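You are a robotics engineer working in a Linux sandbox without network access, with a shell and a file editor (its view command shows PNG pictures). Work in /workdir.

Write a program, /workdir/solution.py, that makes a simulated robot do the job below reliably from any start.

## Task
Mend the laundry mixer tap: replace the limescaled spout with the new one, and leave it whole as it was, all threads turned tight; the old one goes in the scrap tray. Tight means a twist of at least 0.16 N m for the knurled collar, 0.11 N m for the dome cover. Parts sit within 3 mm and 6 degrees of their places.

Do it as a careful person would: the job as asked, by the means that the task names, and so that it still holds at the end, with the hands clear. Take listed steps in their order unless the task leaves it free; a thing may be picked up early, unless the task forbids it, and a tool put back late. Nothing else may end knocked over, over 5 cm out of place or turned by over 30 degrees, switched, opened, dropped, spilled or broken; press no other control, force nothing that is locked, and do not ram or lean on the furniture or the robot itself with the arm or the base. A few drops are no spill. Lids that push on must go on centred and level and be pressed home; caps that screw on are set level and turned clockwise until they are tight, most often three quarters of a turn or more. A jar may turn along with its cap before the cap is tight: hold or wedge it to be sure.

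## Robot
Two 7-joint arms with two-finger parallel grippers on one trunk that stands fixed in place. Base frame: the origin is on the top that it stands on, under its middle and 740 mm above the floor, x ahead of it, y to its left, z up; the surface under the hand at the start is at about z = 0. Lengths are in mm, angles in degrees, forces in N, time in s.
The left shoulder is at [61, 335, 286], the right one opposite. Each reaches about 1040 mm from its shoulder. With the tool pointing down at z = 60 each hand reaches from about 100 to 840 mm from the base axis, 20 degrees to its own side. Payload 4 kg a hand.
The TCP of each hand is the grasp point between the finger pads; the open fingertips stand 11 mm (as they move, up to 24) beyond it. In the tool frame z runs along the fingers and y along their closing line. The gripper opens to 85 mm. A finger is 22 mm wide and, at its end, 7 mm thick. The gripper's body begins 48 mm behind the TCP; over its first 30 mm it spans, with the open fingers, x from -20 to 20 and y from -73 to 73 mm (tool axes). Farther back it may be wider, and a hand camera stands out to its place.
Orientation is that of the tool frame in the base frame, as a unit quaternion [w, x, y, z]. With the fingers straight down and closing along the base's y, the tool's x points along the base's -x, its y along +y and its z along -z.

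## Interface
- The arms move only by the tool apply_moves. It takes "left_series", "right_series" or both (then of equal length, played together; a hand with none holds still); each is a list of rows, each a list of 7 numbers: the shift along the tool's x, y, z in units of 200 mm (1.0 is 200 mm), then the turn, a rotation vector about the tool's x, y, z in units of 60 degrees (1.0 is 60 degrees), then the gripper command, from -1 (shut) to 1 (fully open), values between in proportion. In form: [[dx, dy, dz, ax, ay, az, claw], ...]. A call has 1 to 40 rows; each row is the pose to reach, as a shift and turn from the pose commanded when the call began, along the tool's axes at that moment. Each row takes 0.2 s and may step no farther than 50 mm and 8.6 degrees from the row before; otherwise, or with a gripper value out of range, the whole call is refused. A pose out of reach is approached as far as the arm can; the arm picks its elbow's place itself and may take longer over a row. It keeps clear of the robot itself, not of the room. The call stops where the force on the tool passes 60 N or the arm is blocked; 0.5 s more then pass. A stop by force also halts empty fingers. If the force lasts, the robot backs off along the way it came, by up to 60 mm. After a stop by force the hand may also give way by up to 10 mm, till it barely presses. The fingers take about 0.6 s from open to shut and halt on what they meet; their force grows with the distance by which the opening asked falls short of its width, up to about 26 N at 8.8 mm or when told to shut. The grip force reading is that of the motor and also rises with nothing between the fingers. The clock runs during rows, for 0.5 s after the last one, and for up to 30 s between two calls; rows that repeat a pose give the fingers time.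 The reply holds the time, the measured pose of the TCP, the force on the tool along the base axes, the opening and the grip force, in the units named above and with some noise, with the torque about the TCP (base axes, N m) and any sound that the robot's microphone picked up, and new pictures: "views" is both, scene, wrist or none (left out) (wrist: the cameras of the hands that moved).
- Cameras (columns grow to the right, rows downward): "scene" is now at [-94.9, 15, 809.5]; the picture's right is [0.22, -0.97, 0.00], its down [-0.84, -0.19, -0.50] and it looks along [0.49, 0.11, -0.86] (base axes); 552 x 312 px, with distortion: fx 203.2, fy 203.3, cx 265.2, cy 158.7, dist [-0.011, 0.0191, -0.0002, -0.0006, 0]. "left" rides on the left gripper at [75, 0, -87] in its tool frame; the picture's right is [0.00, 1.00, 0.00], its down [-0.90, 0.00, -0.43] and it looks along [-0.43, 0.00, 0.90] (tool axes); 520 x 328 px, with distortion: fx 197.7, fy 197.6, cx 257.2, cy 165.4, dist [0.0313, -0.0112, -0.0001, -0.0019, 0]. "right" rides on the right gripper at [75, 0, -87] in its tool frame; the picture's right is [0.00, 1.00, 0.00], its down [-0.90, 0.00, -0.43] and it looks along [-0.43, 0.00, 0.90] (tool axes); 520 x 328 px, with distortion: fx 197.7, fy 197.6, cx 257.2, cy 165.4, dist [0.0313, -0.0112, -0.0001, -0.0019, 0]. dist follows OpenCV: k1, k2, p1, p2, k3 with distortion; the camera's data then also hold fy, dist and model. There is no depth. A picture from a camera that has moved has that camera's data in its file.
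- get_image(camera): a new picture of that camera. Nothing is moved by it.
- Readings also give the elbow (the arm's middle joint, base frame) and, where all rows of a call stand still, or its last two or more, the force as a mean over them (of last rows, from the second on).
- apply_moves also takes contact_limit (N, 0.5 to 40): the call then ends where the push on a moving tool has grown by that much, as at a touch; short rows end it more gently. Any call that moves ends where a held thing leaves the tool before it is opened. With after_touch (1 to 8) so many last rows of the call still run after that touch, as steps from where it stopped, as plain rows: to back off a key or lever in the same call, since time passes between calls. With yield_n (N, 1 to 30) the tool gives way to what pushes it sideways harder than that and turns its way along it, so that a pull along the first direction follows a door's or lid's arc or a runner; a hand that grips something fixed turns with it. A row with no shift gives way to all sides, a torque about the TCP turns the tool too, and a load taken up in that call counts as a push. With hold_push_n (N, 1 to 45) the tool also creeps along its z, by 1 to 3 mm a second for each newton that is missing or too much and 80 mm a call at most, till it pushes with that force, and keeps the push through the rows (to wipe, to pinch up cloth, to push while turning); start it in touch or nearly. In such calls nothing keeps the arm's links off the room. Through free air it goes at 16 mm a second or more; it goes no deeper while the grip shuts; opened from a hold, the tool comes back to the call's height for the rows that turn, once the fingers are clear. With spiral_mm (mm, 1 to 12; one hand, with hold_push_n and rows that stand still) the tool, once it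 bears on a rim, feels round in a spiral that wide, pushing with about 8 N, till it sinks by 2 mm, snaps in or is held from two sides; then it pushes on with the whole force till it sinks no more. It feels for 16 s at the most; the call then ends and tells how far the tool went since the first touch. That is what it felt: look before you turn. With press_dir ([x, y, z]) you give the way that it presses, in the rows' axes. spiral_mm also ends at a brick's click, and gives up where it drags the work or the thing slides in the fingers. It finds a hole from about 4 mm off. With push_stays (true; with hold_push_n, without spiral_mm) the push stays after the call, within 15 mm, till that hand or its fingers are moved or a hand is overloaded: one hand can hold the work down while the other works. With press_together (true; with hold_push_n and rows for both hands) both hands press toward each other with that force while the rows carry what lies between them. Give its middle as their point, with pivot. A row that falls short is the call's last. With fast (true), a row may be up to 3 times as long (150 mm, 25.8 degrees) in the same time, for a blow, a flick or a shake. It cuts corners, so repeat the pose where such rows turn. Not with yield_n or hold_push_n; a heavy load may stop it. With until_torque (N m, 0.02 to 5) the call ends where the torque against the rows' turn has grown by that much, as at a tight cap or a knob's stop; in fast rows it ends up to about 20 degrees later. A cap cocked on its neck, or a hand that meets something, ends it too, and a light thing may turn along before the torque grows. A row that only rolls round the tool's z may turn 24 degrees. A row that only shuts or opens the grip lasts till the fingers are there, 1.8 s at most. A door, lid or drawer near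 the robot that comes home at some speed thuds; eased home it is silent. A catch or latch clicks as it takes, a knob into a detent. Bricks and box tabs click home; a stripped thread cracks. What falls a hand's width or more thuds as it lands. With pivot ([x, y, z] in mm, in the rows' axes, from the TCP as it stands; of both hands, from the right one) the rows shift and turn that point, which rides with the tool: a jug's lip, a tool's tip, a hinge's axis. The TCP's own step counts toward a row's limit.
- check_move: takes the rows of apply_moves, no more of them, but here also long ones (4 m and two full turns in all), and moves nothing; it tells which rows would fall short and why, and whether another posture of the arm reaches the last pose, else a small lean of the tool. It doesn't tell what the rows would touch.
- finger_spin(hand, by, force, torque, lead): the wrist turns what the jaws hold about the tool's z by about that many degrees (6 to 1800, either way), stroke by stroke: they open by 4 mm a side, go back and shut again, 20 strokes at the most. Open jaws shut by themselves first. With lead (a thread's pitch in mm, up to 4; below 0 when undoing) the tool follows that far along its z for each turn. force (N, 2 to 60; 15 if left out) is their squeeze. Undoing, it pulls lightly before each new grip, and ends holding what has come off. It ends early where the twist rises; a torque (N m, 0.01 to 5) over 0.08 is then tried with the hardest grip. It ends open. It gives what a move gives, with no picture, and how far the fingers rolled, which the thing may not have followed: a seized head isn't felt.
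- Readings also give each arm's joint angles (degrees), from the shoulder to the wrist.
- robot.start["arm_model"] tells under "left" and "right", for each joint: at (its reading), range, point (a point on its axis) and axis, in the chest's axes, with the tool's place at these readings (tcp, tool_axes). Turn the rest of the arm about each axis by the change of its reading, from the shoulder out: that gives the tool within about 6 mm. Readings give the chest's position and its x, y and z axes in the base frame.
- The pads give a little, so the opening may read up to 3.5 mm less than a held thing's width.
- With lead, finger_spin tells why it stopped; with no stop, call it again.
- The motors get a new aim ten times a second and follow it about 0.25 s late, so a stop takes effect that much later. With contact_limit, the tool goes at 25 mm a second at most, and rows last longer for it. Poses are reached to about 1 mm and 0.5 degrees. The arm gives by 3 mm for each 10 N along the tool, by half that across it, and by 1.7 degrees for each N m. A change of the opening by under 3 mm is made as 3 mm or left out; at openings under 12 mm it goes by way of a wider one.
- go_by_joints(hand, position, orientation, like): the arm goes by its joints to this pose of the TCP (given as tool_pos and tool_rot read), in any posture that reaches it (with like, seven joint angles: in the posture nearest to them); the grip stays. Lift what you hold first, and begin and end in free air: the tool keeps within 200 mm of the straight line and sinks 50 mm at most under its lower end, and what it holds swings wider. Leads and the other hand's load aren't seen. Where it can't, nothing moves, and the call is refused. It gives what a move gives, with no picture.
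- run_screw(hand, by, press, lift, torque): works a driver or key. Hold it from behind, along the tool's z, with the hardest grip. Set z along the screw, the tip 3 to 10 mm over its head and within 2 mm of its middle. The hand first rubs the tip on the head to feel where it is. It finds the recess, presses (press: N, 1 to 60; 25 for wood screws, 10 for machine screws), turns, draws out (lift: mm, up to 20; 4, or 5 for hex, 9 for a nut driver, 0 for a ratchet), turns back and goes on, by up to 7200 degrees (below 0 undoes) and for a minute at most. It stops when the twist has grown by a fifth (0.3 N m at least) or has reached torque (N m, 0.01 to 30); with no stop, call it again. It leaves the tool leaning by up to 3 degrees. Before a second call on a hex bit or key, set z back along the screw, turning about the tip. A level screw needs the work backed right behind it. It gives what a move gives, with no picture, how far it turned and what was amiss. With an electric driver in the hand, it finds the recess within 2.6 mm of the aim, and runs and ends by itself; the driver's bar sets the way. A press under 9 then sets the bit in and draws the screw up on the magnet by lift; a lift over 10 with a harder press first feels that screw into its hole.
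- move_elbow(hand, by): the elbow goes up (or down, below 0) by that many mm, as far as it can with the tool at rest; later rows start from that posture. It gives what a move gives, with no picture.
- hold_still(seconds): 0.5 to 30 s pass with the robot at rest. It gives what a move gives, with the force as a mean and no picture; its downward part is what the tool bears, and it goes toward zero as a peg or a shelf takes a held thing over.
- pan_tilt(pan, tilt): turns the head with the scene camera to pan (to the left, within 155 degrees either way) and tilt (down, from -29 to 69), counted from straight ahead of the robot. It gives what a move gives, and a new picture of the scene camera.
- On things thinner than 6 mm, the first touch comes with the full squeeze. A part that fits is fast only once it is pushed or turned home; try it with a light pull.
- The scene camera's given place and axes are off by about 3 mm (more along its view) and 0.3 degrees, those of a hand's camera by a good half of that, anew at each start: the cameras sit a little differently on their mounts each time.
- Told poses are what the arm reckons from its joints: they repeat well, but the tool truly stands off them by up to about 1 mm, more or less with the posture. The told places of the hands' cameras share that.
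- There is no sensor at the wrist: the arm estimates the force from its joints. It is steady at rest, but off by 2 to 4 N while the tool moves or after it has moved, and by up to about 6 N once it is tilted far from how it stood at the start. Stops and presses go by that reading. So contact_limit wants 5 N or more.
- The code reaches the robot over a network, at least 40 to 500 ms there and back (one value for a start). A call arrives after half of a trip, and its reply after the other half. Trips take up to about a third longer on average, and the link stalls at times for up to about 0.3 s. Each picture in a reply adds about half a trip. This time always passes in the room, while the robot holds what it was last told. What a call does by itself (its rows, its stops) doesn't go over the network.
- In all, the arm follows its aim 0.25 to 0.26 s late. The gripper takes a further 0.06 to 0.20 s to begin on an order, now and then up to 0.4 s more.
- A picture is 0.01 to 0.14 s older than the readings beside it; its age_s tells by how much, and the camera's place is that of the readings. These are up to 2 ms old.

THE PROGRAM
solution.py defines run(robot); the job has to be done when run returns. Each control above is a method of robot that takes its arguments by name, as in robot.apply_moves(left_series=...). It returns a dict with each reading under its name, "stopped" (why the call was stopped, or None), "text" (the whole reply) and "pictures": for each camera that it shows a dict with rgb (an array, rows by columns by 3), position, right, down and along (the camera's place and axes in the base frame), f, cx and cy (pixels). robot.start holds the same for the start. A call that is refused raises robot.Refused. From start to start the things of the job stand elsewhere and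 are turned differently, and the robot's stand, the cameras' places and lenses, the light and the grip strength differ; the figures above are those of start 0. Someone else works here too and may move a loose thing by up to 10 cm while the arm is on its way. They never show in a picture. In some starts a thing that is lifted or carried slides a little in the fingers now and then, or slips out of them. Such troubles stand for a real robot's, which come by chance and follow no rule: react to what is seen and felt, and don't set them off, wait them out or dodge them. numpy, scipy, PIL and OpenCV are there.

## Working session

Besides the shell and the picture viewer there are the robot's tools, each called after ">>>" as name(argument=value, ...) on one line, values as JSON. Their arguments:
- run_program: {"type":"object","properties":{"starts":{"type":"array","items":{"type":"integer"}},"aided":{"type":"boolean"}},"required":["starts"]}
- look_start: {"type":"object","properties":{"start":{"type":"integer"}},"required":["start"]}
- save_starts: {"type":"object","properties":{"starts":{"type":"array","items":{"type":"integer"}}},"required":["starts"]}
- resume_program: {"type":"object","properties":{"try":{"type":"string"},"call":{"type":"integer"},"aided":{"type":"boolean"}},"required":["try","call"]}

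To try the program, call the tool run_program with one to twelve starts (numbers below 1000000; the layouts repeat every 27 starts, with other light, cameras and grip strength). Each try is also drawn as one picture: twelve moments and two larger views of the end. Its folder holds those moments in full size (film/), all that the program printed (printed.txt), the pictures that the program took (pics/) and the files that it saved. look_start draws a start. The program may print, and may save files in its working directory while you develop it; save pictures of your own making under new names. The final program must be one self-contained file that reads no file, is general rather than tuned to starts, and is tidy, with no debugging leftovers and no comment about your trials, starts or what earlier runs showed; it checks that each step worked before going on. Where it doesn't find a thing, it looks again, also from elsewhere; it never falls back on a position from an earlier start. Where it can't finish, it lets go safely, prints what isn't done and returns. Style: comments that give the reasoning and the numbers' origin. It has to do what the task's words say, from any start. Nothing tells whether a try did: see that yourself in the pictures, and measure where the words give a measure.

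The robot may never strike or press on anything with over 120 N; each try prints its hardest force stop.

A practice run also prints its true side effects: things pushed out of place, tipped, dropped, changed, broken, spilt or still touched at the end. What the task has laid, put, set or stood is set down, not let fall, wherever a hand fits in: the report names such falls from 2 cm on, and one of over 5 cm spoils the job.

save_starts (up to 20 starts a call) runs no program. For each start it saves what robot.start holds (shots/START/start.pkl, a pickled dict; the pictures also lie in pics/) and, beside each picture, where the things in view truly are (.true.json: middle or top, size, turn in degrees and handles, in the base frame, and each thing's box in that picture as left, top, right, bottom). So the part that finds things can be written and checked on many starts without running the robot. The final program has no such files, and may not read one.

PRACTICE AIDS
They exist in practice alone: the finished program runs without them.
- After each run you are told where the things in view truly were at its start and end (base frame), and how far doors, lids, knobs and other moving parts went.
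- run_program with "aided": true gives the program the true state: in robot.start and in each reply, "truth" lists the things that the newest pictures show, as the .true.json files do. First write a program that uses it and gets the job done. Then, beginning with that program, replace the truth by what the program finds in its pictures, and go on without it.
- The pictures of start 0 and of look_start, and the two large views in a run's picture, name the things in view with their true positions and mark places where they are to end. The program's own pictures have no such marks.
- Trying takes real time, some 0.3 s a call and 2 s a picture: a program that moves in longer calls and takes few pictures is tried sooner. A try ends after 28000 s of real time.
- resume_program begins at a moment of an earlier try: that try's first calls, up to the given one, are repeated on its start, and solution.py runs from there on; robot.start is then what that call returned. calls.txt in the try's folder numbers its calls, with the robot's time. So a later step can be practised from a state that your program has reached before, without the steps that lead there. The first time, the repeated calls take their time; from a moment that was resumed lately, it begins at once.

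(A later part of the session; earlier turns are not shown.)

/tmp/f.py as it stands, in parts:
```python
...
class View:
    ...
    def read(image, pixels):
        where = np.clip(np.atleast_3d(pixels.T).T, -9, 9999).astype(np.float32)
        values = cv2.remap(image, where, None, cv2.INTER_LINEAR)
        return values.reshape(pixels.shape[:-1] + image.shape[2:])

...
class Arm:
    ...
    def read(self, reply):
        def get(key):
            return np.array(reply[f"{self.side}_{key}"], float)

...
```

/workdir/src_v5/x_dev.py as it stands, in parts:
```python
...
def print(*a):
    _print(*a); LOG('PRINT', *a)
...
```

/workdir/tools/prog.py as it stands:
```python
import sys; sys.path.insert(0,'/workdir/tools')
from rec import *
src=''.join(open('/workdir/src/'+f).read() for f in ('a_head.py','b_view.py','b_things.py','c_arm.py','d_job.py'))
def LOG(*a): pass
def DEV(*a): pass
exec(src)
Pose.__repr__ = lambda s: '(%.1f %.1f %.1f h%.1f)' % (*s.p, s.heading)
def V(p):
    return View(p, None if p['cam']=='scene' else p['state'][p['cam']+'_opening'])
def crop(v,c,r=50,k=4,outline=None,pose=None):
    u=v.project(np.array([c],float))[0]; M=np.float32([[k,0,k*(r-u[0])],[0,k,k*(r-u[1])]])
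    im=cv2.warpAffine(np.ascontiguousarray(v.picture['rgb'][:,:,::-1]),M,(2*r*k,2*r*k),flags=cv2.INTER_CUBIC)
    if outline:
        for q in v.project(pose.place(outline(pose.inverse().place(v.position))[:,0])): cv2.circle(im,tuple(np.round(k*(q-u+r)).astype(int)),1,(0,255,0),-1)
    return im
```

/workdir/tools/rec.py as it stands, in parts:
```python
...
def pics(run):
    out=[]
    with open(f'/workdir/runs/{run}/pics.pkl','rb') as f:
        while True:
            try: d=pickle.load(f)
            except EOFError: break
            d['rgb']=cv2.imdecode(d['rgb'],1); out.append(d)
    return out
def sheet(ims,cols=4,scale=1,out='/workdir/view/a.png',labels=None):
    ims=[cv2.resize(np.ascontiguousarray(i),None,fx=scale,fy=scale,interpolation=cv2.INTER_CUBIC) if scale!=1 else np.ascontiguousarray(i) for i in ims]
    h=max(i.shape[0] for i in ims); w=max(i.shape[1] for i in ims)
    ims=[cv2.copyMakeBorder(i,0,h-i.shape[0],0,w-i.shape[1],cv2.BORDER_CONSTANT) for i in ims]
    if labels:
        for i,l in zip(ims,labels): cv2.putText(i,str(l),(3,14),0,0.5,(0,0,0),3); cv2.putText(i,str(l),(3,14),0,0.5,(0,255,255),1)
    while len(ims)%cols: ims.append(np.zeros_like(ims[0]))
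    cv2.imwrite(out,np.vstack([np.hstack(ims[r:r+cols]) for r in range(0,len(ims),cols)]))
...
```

>>> run_program(starts=[11,12,14,15,17,19,22,25], aided=true)

```text
start 11: the program ran to its end; ended at 1387 s after 721 calls; force stops 0; side effects: none; picture: runs/033_start11/film.png
truly, at the start (base frame, mm): new spout middle [436.0, -227.0, 59.0], turned -101.0 degrees; glide ring middle [419.0, -50.0, 134.0], turned -90.0 degrees; knurled collar middle [420.0, -50.0, 145.0], turned -90.0 degrees; dome cover middle [420.0, -50.0, 160.0], turned -90.0 degrees; tap handle middle [382.0, -50.0, 190.0], turned -90.0 degrees; limescaled spout middle [341.0, -50.0, 117.0], turned -90.0 degrees; mixer scrap top [366.0, 188.0, 4.0], turned -62.0 degrees; scrap tray middle [366.0, 188.0, 14.0], turned -62.0 degrees
truly, at the end (base frame, mm): new spout middle [342.0, -50.0, 118.0], turned -90.0 degrees; glide ring middle [421.0, -50.0, 135.0], turned -63.0 degrees; knurled collar middle [420.0, -50.0, 145.0], turned -3.0 degrees; dome cover middle [420.0, -50.0, 160.0], turned 4.0 degrees; tap handle middle [382.0, -51.0, 190.0], turned -89.0 degrees; limescaled spout middle [368.0, 188.0, 31.0], turned -63.0 degrees; mixer scrap top [366.0, 188.0, 4.0], turned -62.0 degrees
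handle: it slipped out of the fingers
dome cover: it slipped out of the fingers
old spout: it slipped out of the fingers
new spout: it slipped out of the fingers
glide ring: it slipped out of the fingers
collar: it slipped out of the fingers
dome cover: it no longer lies where it was
The tap is mended.

start 12: the program ran to its end; ended at 3562 s after 1652 calls; force stops 0; side effects: mixer collar was dropped, not set down; mixer handle was dropped, not set down; mixer old spout was dropped, not set down; picture: runs/033_start12/film.png
truly, at the start (base frame, mm): new spout middle [298.0, -245.0, 59.0], turned -120.0 degrees; glide ring middle [369.0, -50.0, 134.0], turned -90.0 degrees; knurled collar middle [370.0, -50.0, 145.0], turned -90.0 degrees; dome cover middle [370.0, -50.0, 160.0], turned -90.0 degrees; tap handle middle [332.0, -50.0, 190.0], turned -90.0 degrees; limescaled spout middle [291.0, -50.0, 117.0], turned -90.0 degrees; mixer scrap top [459.0, 174.0, 4.0], turned -122.0 degrees; scrap tray middle [459.0, 174.0, 14.0], turned -122.0 degrees; spout stand middle [307.0, -250.0, 24.0], turned -120.0 degrees
truly, at the end (base frame, mm): new spout middle [292.0, -56.0, 118.0], turned -86.0 degrees; glide ring middle [370.0, -50.0, 134.0], turned 179.0 degrees; knurled collar middle [370.0, -50.0, 145.0], turned -106.0 degrees; dome cover middle [370.0, -50.0, 160.0], turned -113.0 degrees; tap handle middle [332.0, -49.0, 190.0], turned -91.0 degrees; limescaled spout middle [459.0, 173.0, 31.0], turned -123.0 degrees; mixer scrap top [459.0, 174.0, 4.0], turned -122.0 degrees; spout stand middle [306.0, -252.0, 24.0], turned -120.0 degrees
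dome cover: it slipped out of the fingers
collar: it slipped out of the fingers
glide ring: it slipped out of the fingers
old spout: it slipped out of the fingers
new spout: it slipped out of the fingers
handle: it no longer lies where it was
handle: it slipped out of the fingers
handle: the fingers did not find it
handle: it found no way there; nothing moved
The tap is mended.

start 14: the program ran to its end; ended at 8504 s after 2992 calls; force stops 0; side effects: none; picture: runs/033_start14/film.png
truly, at the start (base frame, mm): new spout middle [320.0, -278.0, 59.0], turned -59.0 degrees; glide ring middle [369.0, 0.0, 134.0], turned -90.0 degrees; knurled collar middle [370.0, 0.0, 145.0], turned -90.0 degrees; dome cover middle [370.0, 0.0, 160.0], turned -90.0 degrees; tap handle middle [332.0, 0.0, 190.0], turned -90.0 degrees; limescaled spout middle [291.0, 0.0, 117.0], turned -90.0 degrees; mixer scrap top [296.0, 319.0, 4.0], turned -72.0 degrees; spout stand middle [329.0, -273.0, 24.0], turned -59.0 degrees; leaflet middle [641.0, -210.0, 133.0], turned -81.0 degrees; scrap tray middle [296.0, 319.0, 14.0], turned -72.0 degrees
truly, at the end (base frame, mm): new spout middle [392.0, -435.0, 27.0], turned -120.0 degrees; glide ring middle [447.0, -376.0, 4.0], turned 165.0 degrees; knurled collar middle [459.0, 190.0, 6.0], turned -14.0 degrees; dome cover middle [530.0, 119.0, 9.0], turned -15.0 degrees; tap handle middle [308.0, 173.0, 20.0], turned -60.0 degrees; limescaled spout middle [300.0, 322.0, 31.0], turned -75.0 degrees; mixer scrap top [296.0, 319.0, 4.0], turned -72.0 degrees; scrap tray middle [296.0, 319.0, 14.0], turned -72.0 degrees; spout stand middle [341.0, -295.0, 24.0], turned -69.0 degrees
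handle: it slipped out of the fingers
glide ring: it slipped out of the fingers
old spout: it slipped out of the fingers
new spout: it slipped out of the fingers
new spout: cannot get it to lie upright
new spout: cannot get it to lie upright
new spout: cannot get it to lie upright
new spout: cannot get it to lie upright
new spout: it slipped out of the fingers
new spout: cannot get it to lie upright
new spout: cannot get it to lie upright
new spout: it slipped out of the fingers
new spout: cannot get it to lie upright
Not done: fit the new spout; put back the glide ring; put back the collar; put back the dome cover; set the spout straight; put back the handle

start 15: the program ran to its end; ended at 2415 s after 1145 calls; force stops 0; side effects: mixer collar was dropped, not set down; mixer old spout was dropped, not set down; mixer handle was dropped, not set down; picture: runs/033_start15/film.png
truly, at the start (base frame, mm): new spout middle [222.0, -115.0, 59.0], turned -89.0 degrees; glide ring middle [269.0, 50.0, 134.0], turned -90.0 degrees; knurled collar middle [270.0, 50.0, 145.0], turned -90.0 degrees; dome cover middle [270.0, 50.0, 160.0], turned -90.0 degrees; tap handle middle [232.0, 50.0, 190.0], turned -90.0 degrees; limescaled spout middle [191.0, 50.0, 117.0], turned -90.0 degrees; mixer scrap top [306.0, 315.0, 4.0], turned -117.0 degrees; leaflet middle [485.0, -173.0, 133.0], turned -87.0 degrees; spout stand middle [233.0, -114.0, 24.0], turned -89.0 degrees
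truly, at the end (base frame, mm): new spout middle [192.0, 51.0, 118.0], turned -91.0 degrees; glide ring middle [271.0, 50.0, 135.0], turned 178.0 degrees; knurled collar middle [270.0, 50.0, 145.0], turned -126.0 degrees; dome cover middle [270.0, 50.0, 160.0], turned -35.0 degrees; tap handle middle [232.0, 50.0, 190.0], turned -91.0 degrees; limescaled spout middle [326.0, 319.0, 31.0], turned 63.0 degrees; mixer scrap top [330.0, 325.0, 4.0], turned -116.0 degrees; scrap tray middle [330.0, 325.0, 14.0], turned -116.0 degrees
collar: it slipped out of the fingers
glide ring: it slipped out of the fingers
glide ring: the fingers did not find it
glide ring: the fingers did not find it
glide ring: the fingers did not find it
glide ring: the fingers did not find it
glide ring: the fingers did not find it
glide ring: the fingers did not find it
glide ring: the fingers did not find it
old spout: it slipped out of the fingers
old spout: it found no way there; nothing moved
new spout: it slipped out of the fingers
glide ring: it no longer lies where it was
collar: it no longer lies where it was
dome cover: it slipped out of the fingers
handle: it slipped out of the fingers
The tap is mended.

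start 17: the program ran to its end; ended at 1706 s after 772 calls; force stops 0; side effects: none; picture: runs/033_start17/film.png
truly, at the start (base frame, mm): new spout middle [227.0, -397.0, 59.0], turned -80.0 degrees; glide ring middle [369.0, -150.0, 134.0], turned -90.0 degrees; knurled collar middle [370.0, -150.0, 145.0], turned -90.0 degrees; dome cover middle [370.0, -150.0, 160.0], turned -90.0 degrees; tap handle middle [332.0, -150.0, 190.0], turned -90.0 degrees; limescaled spout middle [291.0, -150.0, 117.0], turned -90.0 degrees; mixer scrap top [216.0, 121.0, 4.0], turned -103.0 degrees; leaflet middle [559.0, -488.0, 133.0], turned -84.0 degrees; spout stand middle [237.0, -395.0, 24.0], turned -80.0 degrees
truly, at the end (base frame, mm): new spout middle [292.0, -150.0, 117.0], turned -90.0 degrees; glide ring middle [370.0, -150.0, 135.0], turned -90.0 degrees; knurled collar middle [370.0, -150.0, 145.0], turned 59.0 degrees; dome cover middle [370.0, -150.0, 160.0], turned 47.0 degrees; tap handle middle [332.0, -150.0, 190.0], turned -90.0 degrees; limescaled spout middle [223.0, 119.0, 31.0], turned -105.0 degrees; mixer scrap top [216.0, 121.0, 4.0], turned -103.0 degrees; spout stand middle [237.0, -395.0, 24.0], turned -80.0 degrees; leaflet middle [553.0, -496.0, 133.0], turned -82.0 degrees
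handle: it slipped out of the fingers
dome cover: it slipped out of the fingers
collar: it slipped out of the fingers
old spout: it slipped out of the fingers
new spout: it slipped out of the fingers
new spout: it found no way there; nothing moved
glide ring: it slipped out of the fingers
The tap is mended.

start 19: the program ran to its end; ended at 7650 s after 2937 calls; force stops 0; side effects: mixer old spout was dropped, not set down; mixer handle was dropped, not set down; mixer collar was dropped, not set down; picture: runs/033_start19/film.png
truly, at the start (base frame, mm): new spout middle [344.0, -291.0, 59.0], turned -89.0 degrees; glide ring middle [369.0, -100.0, 134.0], turned -90.0 degrees; knurled collar middle [370.0, -100.0, 145.0], turned -90.0 degrees; dome cover middle [370.0, -100.0, 160.0], turned -90.0 degrees; tap handle middle [332.0, -100.0, 190.0], turned -90.0 degrees; limescaled spout middle [291.0, -100.0, 117.0], turned -90.0 degrees; mixer scrap top [264.0, 123.0, 4.0], turned -77.0 degrees; spout stand middle [355.0, -290.0, 24.0], turned -89.0 degrees; scrap tray middle [264.0, 123.0, 14.0], turned -77.0 degrees
truly, at the end (base frame, mm): new spout middle [292.0, -100.0, 118.0], turned -91.0 degrees; glide ring middle [371.0, -100.0, 135.0], turned -61.0 degrees; knurled collar middle [370.0, -100.0, 145.0], turned 45.0 degrees; dome cover middle [370.0, -100.0, 160.0], turned 21.0 degrees; tap handle middle [332.0, -100.0, 190.0], turned -90.0 degrees; limescaled spout middle [271.0, 122.0, 31.0], turned -75.0 degrees; mixer scrap top [268.0, 121.0, 4.0], turned -75.0 degrees; spout stand middle [354.0, -290.0, 24.0], turned -89.0 degrees
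collar: it slipped out of the fingers
old spout: it slipped out of the fingers
new spout: it slipped out of the fingers
new spout: the fingers did not find it
new spout: cannot get it to lie upright
new spout: cannot get it to lie upright
new spout: cannot get it to lie upright
new spout: cannot get it to lie upright
new spout: cannot get it to lie upright
new spout: cannot get it to lie upright
glide ring: it no longer lies where it was
glide ring: it slipped out of the fingers
dome cover: it slipped out of the fingers
handle: it slipped out of the fingers
The tap is mended.

start 22: the program ran to its end; ended at 2932 s after 1317 calls; force stops 0; side effects: none; picture: runs/033_start22/film.png
truly, at the start (base frame, mm): new spout middle [406.0, -376.0, 59.0], turned -83.0 degrees; glide ring middle [369.0, -100.0, 134.0], turned -90.0 degrees; knurled collar middle [370.0, -100.0, 145.0], turned -90.0 degrees; dome cover middle [370.0, -100.0, 160.0], turned -90.0 degrees; tap handle middle [332.0, -100.0, 190.0], turned -90.0 degrees; limescaled spout middle [291.0, -100.0, 117.0], turned -90.0 degrees; mixer scrap top [241.0, 127.0, 4.0], turned -104.0 degrees
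truly, at the end (base frame, mm): new spout middle [430.0, -515.0, 18.0], turned 167.0 degrees; glide ring middle [371.0, -100.0, 135.0], turned 87.0 degrees; knurled collar middle [370.0, -100.0, 145.0], turned 20.0 degrees; dome cover middle [370.0, -100.0, 160.0], turned -39.0 degrees; tap handle middle [332.0, -100.0, 190.0], turned -90.0 degrees; limescaled spout middle [292.0, -101.0, 118.0], turned -90.0 degrees; mixer scrap top [241.0, 127.0, 4.0], turned -104.0 degrees; spout stand middle [422.0, -394.0, 24.0], turned -82.0 degrees
old spout: it slipped out of the fingers
old spout: it slipped out of the fingers
new spout: it slipped out of the fingers
new spout: it found no way there; nothing moved
new spout: the right arm did not arrive: out of reach
new spout: the fingers did not find it
new spout: something is in the way on the table
glide ring: it slipped out of the fingers
collar: it slipped out of the fingers
dome cover: it slipped out of the fingers
handle: it slipped out of the fingers
The tap is mended.

start 25: the program ran to its end; ended at 3509 s after 1851 calls; force stops 0; side effects: none; picture: runs/033_start25/film.png
truly, at the start (base frame, mm): new spout middle [333.0, -261.0, 59.0], turned -78.0 degrees; glide ring middle [419.0, -50.0, 134.0], turned -90.0 degrees; knurled collar middle [420.0, -50.0, 145.0], turned -90.0 degrees; dome cover middle [420.0, -50.0, 160.0], turned -90.0 degrees; tap handle middle [382.0, -50.0, 190.0], turned -90.0 degrees; limescaled spout middle [341.0, -50.0, 117.0], turned -90.0 degrees; mixer scrap top [290.0, 193.0, 4.0], turned -99.0 degrees; spout stand middle [343.0, -259.0, 24.0], turned -78.0 degrees
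truly, at the end (base frame, mm): new spout middle [333.0, -261.0, 59.0], turned -78.0 degrees; glide ring middle [419.0, -50.0, 135.0], turned -88.0 degrees; knurled collar middle [420.0, -50.0, 149.0], turned 14.0 degrees; dome cover middle [630.0, 180.0, 9.0], turned -15.0 degrees; tap handle middle [511.0, 162.0, 20.0], turned -150.0 degrees; limescaled spout middle [342.0, -52.0, 117.0], turned -88.0 degrees; mixer scrap top [290.0, 193.0, 4.0], turned -99.0 degrees; spout stand middle [343.0, -259.0, 24.0], turned -78.0 degrees
collar: it slipped out of the fingers
collar: cannot find it
collar: cannot find it
collar: cannot find it
collar: cannot find it
collar: cannot find it
collar: cannot find it
collar: cannot find it
collar: cannot find it
collar: cannot find it
Not done: take off the collar; take off the glide ring; put the old spout in the tray; fit the new spout; put back the glide ring; put back the collar; put back the dome cover; set the spout straight; put back the handle
```

```bash
cd /workdir; for s in 22 25; do echo "== $s"; tools/rv 033_start$s 150| head -42 | cut -c1-150; done
```

```text
== 22
LAID handle 0 (529 19 0 h150)
LAID dome cover -0 (510 158 0 h-120)
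LAID collar -0 (600 108 0 h-120)
LAID glide ring 0 (450 238 0 h-90)
DROP forced [ 305. -101.  178.]
>>> old spout Lost('it slipped out of the fingers')
SIGHT old spout 170 0.78 (371 -99 100 h-179) t3 | 0.47 (385 -98 107 h-176) t21 | 0.37 (133 69 52 h84) t94 | 0.34 (383 -91 125 h-179) t17
SIGHT old spout 50 0.77 (371 -99 100 h-179) t3 | 0.56 (363 -92 130 h-176) t21 | 0.48 (385 -98 107 h-176) t21 | 0.43 (365 -107 57 h178) t3
FOUND old spout (371 -99 100 h-179) tilt 3 None
TRUE limescaled spout [291.0, -101.0, 136.0] tilt 2 ERR [ 0  0 -0.8] 1
PINCH right -49 (264 -100 158 h0) [0. 0. 0.]
LAID old spout -15 (515 -260 0 h180)
SIGHT old spout 170 0.82 (522 -262 4 h179) t12 | 0.82 (522 -262 4 h179) t12 | 0.81 (522 -262 4 h179) t12 | 0.80 (522 -262 4 h179) t12
SIGHT old spout 50 0.82 (522 -261 4 h179) t12 | 0.81 (522 -261 4 h179) t12 | 0.81 (522 -261 4 h179) t12 | 0.77 (513 -261 54 h-178) t172
FOUND old spout (522 -261 4 h179) tilt 12 (0 0 4 h0)
TRUE limescaled spout [438.0, -261.0, 27.0] tilt 12 ERR [ 0 -0 -0.2] 0
>>> old spout Lost('it slipped out of the fingers')
SIGHT old spout 170 0.82 (535 -261 4 h177) t12 | 0.82 (535 -261 4 h177) t12 | 0.79 (526 -260 54 h179) t172 | 0.54 (525 -261 53 h177) t163
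SIGHT old spout 50 0.85 (535 -261 4 h178) t12 | 0.85 (536 -261 4 h178) t12 | 0.84 (536 -261 4 h178) t12 | 0.80 (525 -260 54 h179) t172
FOUND old spout (535 -261 4 h178) tilt 12 (0 0 4 h0)
TRUE limescaled spout [451.0, -258.0, 27.0] tilt 12 ERR [ 0 -0 -0.2] 0
PINCH right -7 (464 -258 43 h178) [0. 0. 0.]
LAID old spout -0 (434 -467 0 h-120)
SIGHT old spout 170 0.75 (435 -468 4 h-120) t12 | 0.75 (435 -468 4 h-120) t12 | 0.75 (435 -468 4 h-120) t12 | 0.75 (435 -468 4 h-120) t12
SIGHT old spout 50 0.89 (434 -468 4 h-119) t12 | 0.89 (434 -468 4 h-119) t12 | 0.68 (429 -475 54 h-118) t172 | 0.68 (429 -475 54 h-118) t172
FOUND old spout (434 -468 4 h-119) tilt 12 (0 0 4 h0)
TRUE limescaled spout [393.0, -542.0, 27.0] tilt 12 ERR [-0  0 -0.2] 0
TRAYZ -0.5
DROP forced [ 373. -264.  260.]
>>> new spout Lost('it slipped out of the fingers')
SIGHT new spout 170 0.66 (472 -324 23 h-170) t90 | 0.65 (472 -324 23 h-170) t90 | 0.65 (472 -324 23 h-170) t90 | 0.63 (461 -326 23 h-172) t90
SIGHT new spout 50 0.74 (472 -323 23 h-170) t90 | 0.46 (454 -326 23 h-174) t90 | 0.45 (464 -304 54 h170) t172 | 0.43 (465 -285 23 h153) t90
FOUND new spout (472 -323 23 h-170) tilt 90 (0 0 23 h0)
TRUE new spout [389.0, -298.0, 19.0] tilt 90 ERR [ 0 -0.  -2.1] 0
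PINCH right -1 (353 -287 26 h9) [0. 0. 0.]
>>> new spout Refused('it found no way there; nothing moved')
LAID new spout 1 (469 -594 0 h150)
SIGHT new spout 170 0.63 (496 -566 23 h168) t90 | 0.53 (499 -541 54 h152) t172 | 0.52 (483 -562 23 h166) t90 | 0.48 (516 -572 23 h169) t90
SIGHT new spout 50 0.46 (499 -566 23 h167) t90 | 0.42 (482 -562 23 h163) t90 | 0.41 (493 -541 54 h149) t172 | 0.40 (508 -541 4 h153) t12
SIGHT new spout 170 0.61 (489 -563 23 h166) t90 | 0.60 (489 -563 23 h166) t90 | 0.59 (506 -567 23 h168) t90 | 0.47 (494 -539 54 h151) t172
SIGHT new spout 170 0.72 (497 -565 23 h167) t90 | 0.67 (496 -564 23 h164) t90 | 0.60 (521 -522 23 h135) t90 | 0.54 (518 -545 4 h146) t12
SIGHT new spout 170 0.34 (322 -451 54 h-25) t172 | 0.31 (320 -470 23 h-42) t90 | 0.31 (315 -439 23 h26) t90 | 0.29 (320 -494 23 h-33) t90
== 25
LAID handle 1 (529 130 0 h120)
LAID dome cover 5 (629 180 0 h-120)
DROP forced [474.  57. 232.]
>>> collar Lost('it slipped out of the fingers')
SIGHT collar 170 0.40 (305 -76 0 h90) t0 | 0.32 (364 -69 50 h-45) t0 | 0.28 (328 -76 30 h85) t31 | 0.27 (375 -57 50 h180) t0
SIGHT collar 50 0.22 (327 -77 0 h-90) t0 | 0.19 (324 -123 0 h-0) t0 | 0.18 (324 -39 0 h45) t0 | 0.17 (322 -123 68 h3) t47
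SIGHT collar 170 0.27 (519 -58 0 h0) t0 | 0.26 (367 -28 0 h-180) t0 | 0.25 (411 -147 0 h-0) t0 | 0.23 (415 -129 50 h90) t0
SIGHT collar 170 0.28 (772 -161 0 h90) t0 | 0.26 (763 -99 61 h-48) t34 | 0.25 (779 -105 37 h-48) t33 | 0.25 (791 -105 0 h0) t0
SIGHT collar 170 0.21 (449 195 0 h180) t0 | 0.20 (355 282 0 h135) t0 | 0.19 (393 118 21 h-88) t37 | 0.19 (388 78 -3 h89) t27
SIGHT collar 170 0.18 (490 94 0 h-0) t0 | 0.18 (492 95 13 h44) t34 | 0.14 (487 147 20 h-134) t9 | 0.14 (481 162 36 h-0) t30
SIGHT collar 170 0.29 (427 -262 0 h-0) t0 | 0.29 (475 -142 50 h90) t0 | 0.27 (362 -132 0 h-0) t0 | 0.19 (363 -141 50 h-180) t0
SIGHT collar 170 0.21 (321 -104 0 h180) t0 | 0.19 (167 155 0 h-0) t0 | 0.17 (180 148 0 h-0) t0 | 0.15 (167 147 19 h136) t20
SIGHT collar 170 0.28 (505 -136 15 h-178) t50 | 0.26 (631 -376 58 h177) t27 | 0.26 (810 -420 57 h-2) t35 | 0.25 (624 -382 45 h40) t30
SIGHT collar 170 0.30 (187 264 25 h-175) t47 | 0.23 (185 271 23 h-0) t5 | 0.20 (186 274 0 h45) t0 | 0.17 (78 308 0 h90) t0
SIGHT collar 170 0.23 (85 -312 0 h-0) t0 | 0.22 (314 -126 63 h1) t36 | 0.19 (88 -336 0 h-180) t0 | 0.15 (321 -128 40 h90) t2
SIGHT collar 170 0.25 (565 666 0 h180) t0 | 0.21 (231 664 0 h-180) t0 | 0.19 (551 630 0 h90) t0 | 0.17 (402 665 0 h-0) t0
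SIGHT collar 170 0.19 (533 666 0 h-0) t0 | 0.18 (735 667 0 h-90) t0 | 0.17 (524 666 7 h-91) t32 | 0.17 (481 630 60 h-90) t31
SIGHT collar 170 0.18 (82 343 0 h0) t0 | 0.17 (271 666 0 h45) t0 | 0.17 (254 666 0 h-90) t0 | 0.15 (172 667 0 h180) t0
SIGHT collar 170 0.24 (285 -331 38 h89) t32 | 0.21 (283 -325 54 h89) t29 | 0.21 (266 -332 32 h89) t35 | 0.19 (263 -328 58 h136) t27
SIGHT collar 170 0.30 (621 -370 64 h175) t39 | 0.26 (622 -366 39 h178) t33 | 0.25 (597 -330 54 h-0) t15 | 0.24 (623 -392 0 h180) t0
SIGHT collar 170 0.22 (73 -357 0 h-90) t0 | 0.16 (85 -337 0 h-90) t0 | 0.16 (233 -330 35 h89) t33 | 0.16 (50 -356 0 h90) t0
>>> collar Trouble('cannot find it')
SIGHT collar 170 0.27 (361 -37 0 h135) t0 | 0.25 (366 -52 34 h45) t14 | 0.25 (377 -49 58 h-1) t31 | 0.25 (377 -52 50 h180) t0
SIGHT collar 170 0.29 (474 -84 50 h90) t0 | 0.28 (367 -142 0 h-180) t0 | 0.27 (520 -105 0 h45) t0 | 0.25 (395 -103 50 h-0) t0
SIGHT collar 170 0.26 (537 117 53 h-139) t38 | 0.24 (510 -127 0 h135) t0 | 0.23 (760 -8 0 h45) t0 | 0.22 (482 36 50 h90) t0
SIGHT collar 170 0.22 (363 89 49 h0) t4 | 0.21 (357 282 0 h45) t0 | 0.21 (449 194 0 h-90) t0 | 0.19 (394 127 30 h88) t34
SIGHT collar 170 0.18 (489 94 0 h-0) t0 | 0.17 (493 96 14 h44) t33 | 0.16 (492 146 16 h-180) t3 | 0.13 (492 147 45 h-0) t12
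SIGHT collar 170 0.27 (477 -133 0 h45) t0 | 0.26 (362 -132 0 h180) t0 | 0.26 (426 -262 0 h90) t0 | 0.25 (474 -141 50 h90) t0
SIGHT collar 170 0.25 (166 154 0 h-135) t0 | 0.20 (321 -104 0 h-90) t0 | 0.16 (167 148 17 h-90) t27 | 0.15 (302 -72 50 h0) t10
SIGHT collar 170 0.25 (504 -134 14 h177) t47 | 0.25 (810 -420 57 h-2) t36 | 0.25 (704 -348 0 h-0) t0 | 0.24 (625 -376 64 h179) t17
SIGHT collar 170 0.23 (186 272 21 h-179) t6 | 0.21 (186 273 0 h45) t0 | 0.17 (199 260 41 h-89) t22 | 0.15 (74 307 0 h45) t0
SIGHT collar 170 0.23 (83 -311 0 h45) t0 | 0.20 (88 -334 0 h-0) t0 | 0.19 (314 -128 64 h0) t36 | 0.14 (318 -129 43 h-0) t2
SIGHT collar 170 0.23 (564 665 0 h-180) t0 | 0.21 (228 664 0 h0) t0 | 0.19 (551 629 0 h45) t0 | 0.18 (480 665 0 h-45) t0
SIGHT collar 170 0.19 (536 666 0 h135) t0 | 0.19 (502 667 0 h90) t0 | 0.17 (479 646 35 h-90) t31 | 0.15 (499 664 8 h-91) t31
SIGHT collar 170 0.17 (256 666 0 h-135) t0 | 0.17 (82 345 0 h45) t0 | 0.17 (317 666 0 h45) t0 | 0.16 (178 668 0 h-0) t0
SIGHT collar 170 0.21 (284 -327 59 h89) t26 | 0.16 (275 -331 33 h89) t34 | 0.15 (563 -378 0 h180) t0 | 0.15 (285 -330 0 h90) t0
SIGHT collar 170 0.30 (795 -376 58 h1) t37 | 0.29 (629 -331 0 h-0) t0 | 0.29 (600 -331 61 h179) t35 | 0.27 (807 -376 39 h1) t38
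SIGHT collar 170 0.22 (77 -355 0 h-0) t0 | 0.19 (88 -328 0 h135) t0 | 0.16 (52 -357 0 h135) t0 | 0.16 (229 -331 37 h90) t26
>>> collar Trouble('cannot find it')
SIGHT collar 170 0.26 (377 -52 50 h-0) t0 | 0.25 (377 -51 58 h-2) t34 | 0.22 (390 115 0 h-135) t0 | 0.22 (409 232 0 h-135) t0
SIGHT collar 170 0.29 (474 -84 50 h180) t0 | 0.29 (367 -144 0 h-180) t0 | 0.25 (394 -104 50 h-45) t0 | 0.22 (385 -137 0 h-135) t0
SIGHT collar 170 0.24 (480 160 42 h1) t25 | 0.23 (482 36 50 h90) t0 | 0.21 (479 -88 50 h-0) t0 | 0.21 (688 30 0 h-135) t0
```

```bash
cd /workdir && for s in 14 19; do echo "== $s"; tools/rv 033_start$s 150| grep -v ^SIGHT | grep -A36 ">>> new spout Lost" | head -38 | cut -c1-110; done
```

```text
== 14
>>> new spout Lost('it slipped out of the fingers')
FOUND new spout (315 -228 23 h170) tilt 90 (0 0 23 h0)
TRUE new spout [250.0, -179.0, 19.0] tilt 90 ERR [-4  2 -2.1] 0
PINCH left -2 (214 -155 26 h-9) [0. 0. 0.]
LAID new spout -13 (464 -477 0 h150)
FOUND new spout (457 -471 54 h150) tilt 172 (0 0 54 h0)
TRUE new spout [393.0, -435.0, 27.0] tilt 12 ERR [-7  3  0. ] 160
PINCH right -1 (354 -413 28 h-29) [0. 0. 0.]
LAID new spout -3 (684 122 0 h150)
FOUND new spout (687 118 54 h149) tilt 172 (0 0 54 h0)
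TRUE new spout [616.0, 159.0, 25.0] tilt 172 ERR [0 2 2. ] 0
PINCH left 1 (585 179 28 h-31) [0. 0. 0.]
LAID new spout -4 (464 -477 0 h150)
FOUND new spout (453 -472 54 h148) tilt 172 (0 0 54 h0)
TRUE new spout [390.0, -434.0, 27.0] tilt 12 ERR [-7  4  0. ] 160
PINCH right -1 (352 -411 28 h-31) [0. 0. 0.]
LAID new spout -2 (684 122 0 h150)
FOUND new spout (690 118 54 h148) tilt 172 (0 0 54 h0)
TRUE new spout [619.0, 159.0, 25.0] tilt 172 ERR [1 1 2. ] 0
PINCH left 1 (589 179 28 h-31) [0. 0. 0.]
LAID new spout -0 (464 -477 0 h150)
FOUND new spout (457 -474 54 h149) tilt 172 (0 0 54 h0)
TRUE new spout [395.0, -436.0, 27.0] tilt 12 ERR [-7  4.   0. ] 160
PINCH right -1 (356 -413 28 h-31) [0. 0. 0.]
LAID new spout -0 (684 122 0 h150)
>>> new spout Trouble('cannot get it to lie upright')
FOUND new spout (689 119 54 h149) tilt 172 (0 0 54 h0)
TRUE new spout [618.0, 160.0, 25.0] tilt 172 ERR [0 1 2. ] 0
PINCH left 1 (587 179 28 h-30) [0. 0. 0.]
LAID new spout -1 (464 -477 0 h150)
FOUND new spout (456 -472 54 h149) tilt 172 (0 0 54 h0)
TRUE new spout [392.0, -435.0, 27.0] tilt 12 ERR [-6  5.   0. ] 160
PINCH right -1 (354 -411 28 h-30) [0. 0. 0.]
LAID new spout -5 (684 122 0 h150)
FOUND new spout (689 120 54 h149) tilt 172 (0 0 54 h0)
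TRUE new spout [617.0, 161.0, 25.0] tilt 172 ERR [0 1 2. ] 0
PINCH left 1 (586 180 28 h-30) [0. 0. 0.]
--
== 19
>>> new spout Lost('it slipped out of the fingers')
FOUND new spout (422 -369 23 h116) tilt 90 (0 0 23 h0)
TRUE new spout [356.0, -319.0, 30.0] tilt 90 ERR [ -3   1 -13.1] 0
PINCH right -49 (323 -294 26 h-63) [0. 0. 0.]
>>> new spout Trouble('the fingers did not find it')
FOUND new spout (422 -369 23 h116) tilt 90 (0 0 23 h0)
TRUE new spout [356.0, -319.0, 30.0] tilt 90 ERR [ -3   1 -13.1] 0
PINCH left -55 (335 -307 28 h-63) [0. 0. 0.]
LAID new spout -9 (554 290 0 h180)
FOUND new spout (567 246 23 h158) tilt 90 (0 0 23 h0)
TRUE new spout [482.0, 237.0, 22.0] tilt 99 ERR [-0  1 -5.1] -9
PINCH left 1 (443 235 26 h-21) [0. 0. 0.]
LAID new spout -13 (484 -400 0 h180)
FOUND new spout (474 -398 54 h179) tilt 172 (0 0 54 h0)
TRUE new spout [399.0, -398.0, 27.0] tilt 12 ERR [-7.   0  0. ] 160
PINCH right -1 (356 -397 28 h-0) [0. 0. 0.]
LAID new spout -2 (503 289 0 h180)
FOUND new spout (509 291 54 h179) tilt 172 (0 0 54 h0)
TRUE new spout [427.0, 291.0, 25.0] tilt 172 ERR [-0  1  2. ] 0
PINCH left -0 (390 292 28 h-0) [0. 0. 0.]
LAID new spout -2 (484 -400 0 h180)
FOUND new spout (474 -402 54 h179) tilt 172 (0 0 54 h0)
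TRUE new spout [399.0, -402.0, 27.0] tilt 12 ERR [-7.   0  0. ] 160
PINCH right -1 (356 -401 28 h-0) [0. 0. 0.]
LAID new spout -2 (503 289 0 h180)
FOUND new spout (510 289 54 h178) tilt 172 (0 0 54 h0)
TRUE new spout [428.0, 289.0, 25.0] tilt 172 ERR [-0  2.   2. ] 0
PINCH left -0 (392 291 28 h-1) [0. 0. 0.]
LAID new spout -2 (484 -400 0 h180)
>>> new spout Trouble('cannot get it to lie upright')
FOUND new spout (474 -400 54 h179) tilt 172 (0 0 54 h0)
TRUE new spout [400.0, -400.0, 27.0] tilt 12 ERR [-7  0  0. ] 160
PINCH right -1 (356 -399 28 h-0) [0. 0. 0.]
LAID new spout -1 (503 289 0 h180)
FOUND new spout (510 289 54 h178) tilt 172 (0 0 54 h0)
TRUE new spout [428.0, 290.0, 25.0] tilt 172 ERR [-0  1  2. ] 0
PINCH left -0 (392 292 28 h-1) [0. 0. 0.]
```

```bash
cd /workdir && cat > /tmp/c9.py <<'E'
# collect the close looks of all spout sightings, with truth
exec(open('/workdir/tools/prog.py').read())
import os,re,pickle
cases=[]
for run in sorted(os.listdir('/workdir/runs')):
    if run[:3] not in ('030','032','033') or not os.path.exists(f'/workdir/runs/{run}/pics.pkl'): continue
    L=open(f'/workdir/runs/{run}/log.txt').read().split('\n'); P={p['n']:p for p in pics(run)}
    last=[];cnt=0
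    for i,l in enumerate(L):
        m=re.match(r'#(\d+) pic .*circle<surround<seek',l)
        if m: last=(last+[int(m.group(1))])[-3:]
        m=re.match(r'FOUND (old|new) spout \((\S+) (\S+) (\S+) h(\S+)\) tilt (\d+)',l)
        if m and L[i-1].startswith('SIGHT') and ' 50 ' in L[i-1][:22]:
            ps=[P[n] for n in last]; tr={t['name']:t for p in ps for t in p['truth']}
            cnt+=1
            if cnt>14: continue
            cases.append(dict(run=run,which=m.group(1),pose=[float(m.group(k)) for k in range(2,7)],ps=ps,truth=tr))
pickle.dump(cases,open('/tmp/sp.pkl','wb')); print(len(cases))
ims=[];labels=[];seen=set()
for c in cases:
    t=c['truth'].get('new spout' if c['which']=='new' else 'limescaled spout')
    if t and c['pose'][4] in (12,172) and t['tilt'] in (12,172) and t['tilt']!=c['pose'][4] and c['run'] not in seen:
        seen.add(c['run'])
        for p in c['ps']: ims.append(crop(V(p),t['centre'],65,3)); labels.append('%s true %d'%(c['run'],t['tilt']))
for c in cases:
    t=c['truth'].get('new spout')
    if c['which']=='new' and t and t['tilt']==172==c['pose'][4] and (c['run'],1) not in seen and len(ims)<24:
        seen.add((c['run'],1))
        for p in c['ps']: ims.append(crop(V(p),t['centre'],65,3)); labels.append('%s true %d ok'%(c['run'],t['tilt']))
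sheet(ims,6,0.85,labels=labels)
E
python /tmp/c9.py
```

```text
98
```

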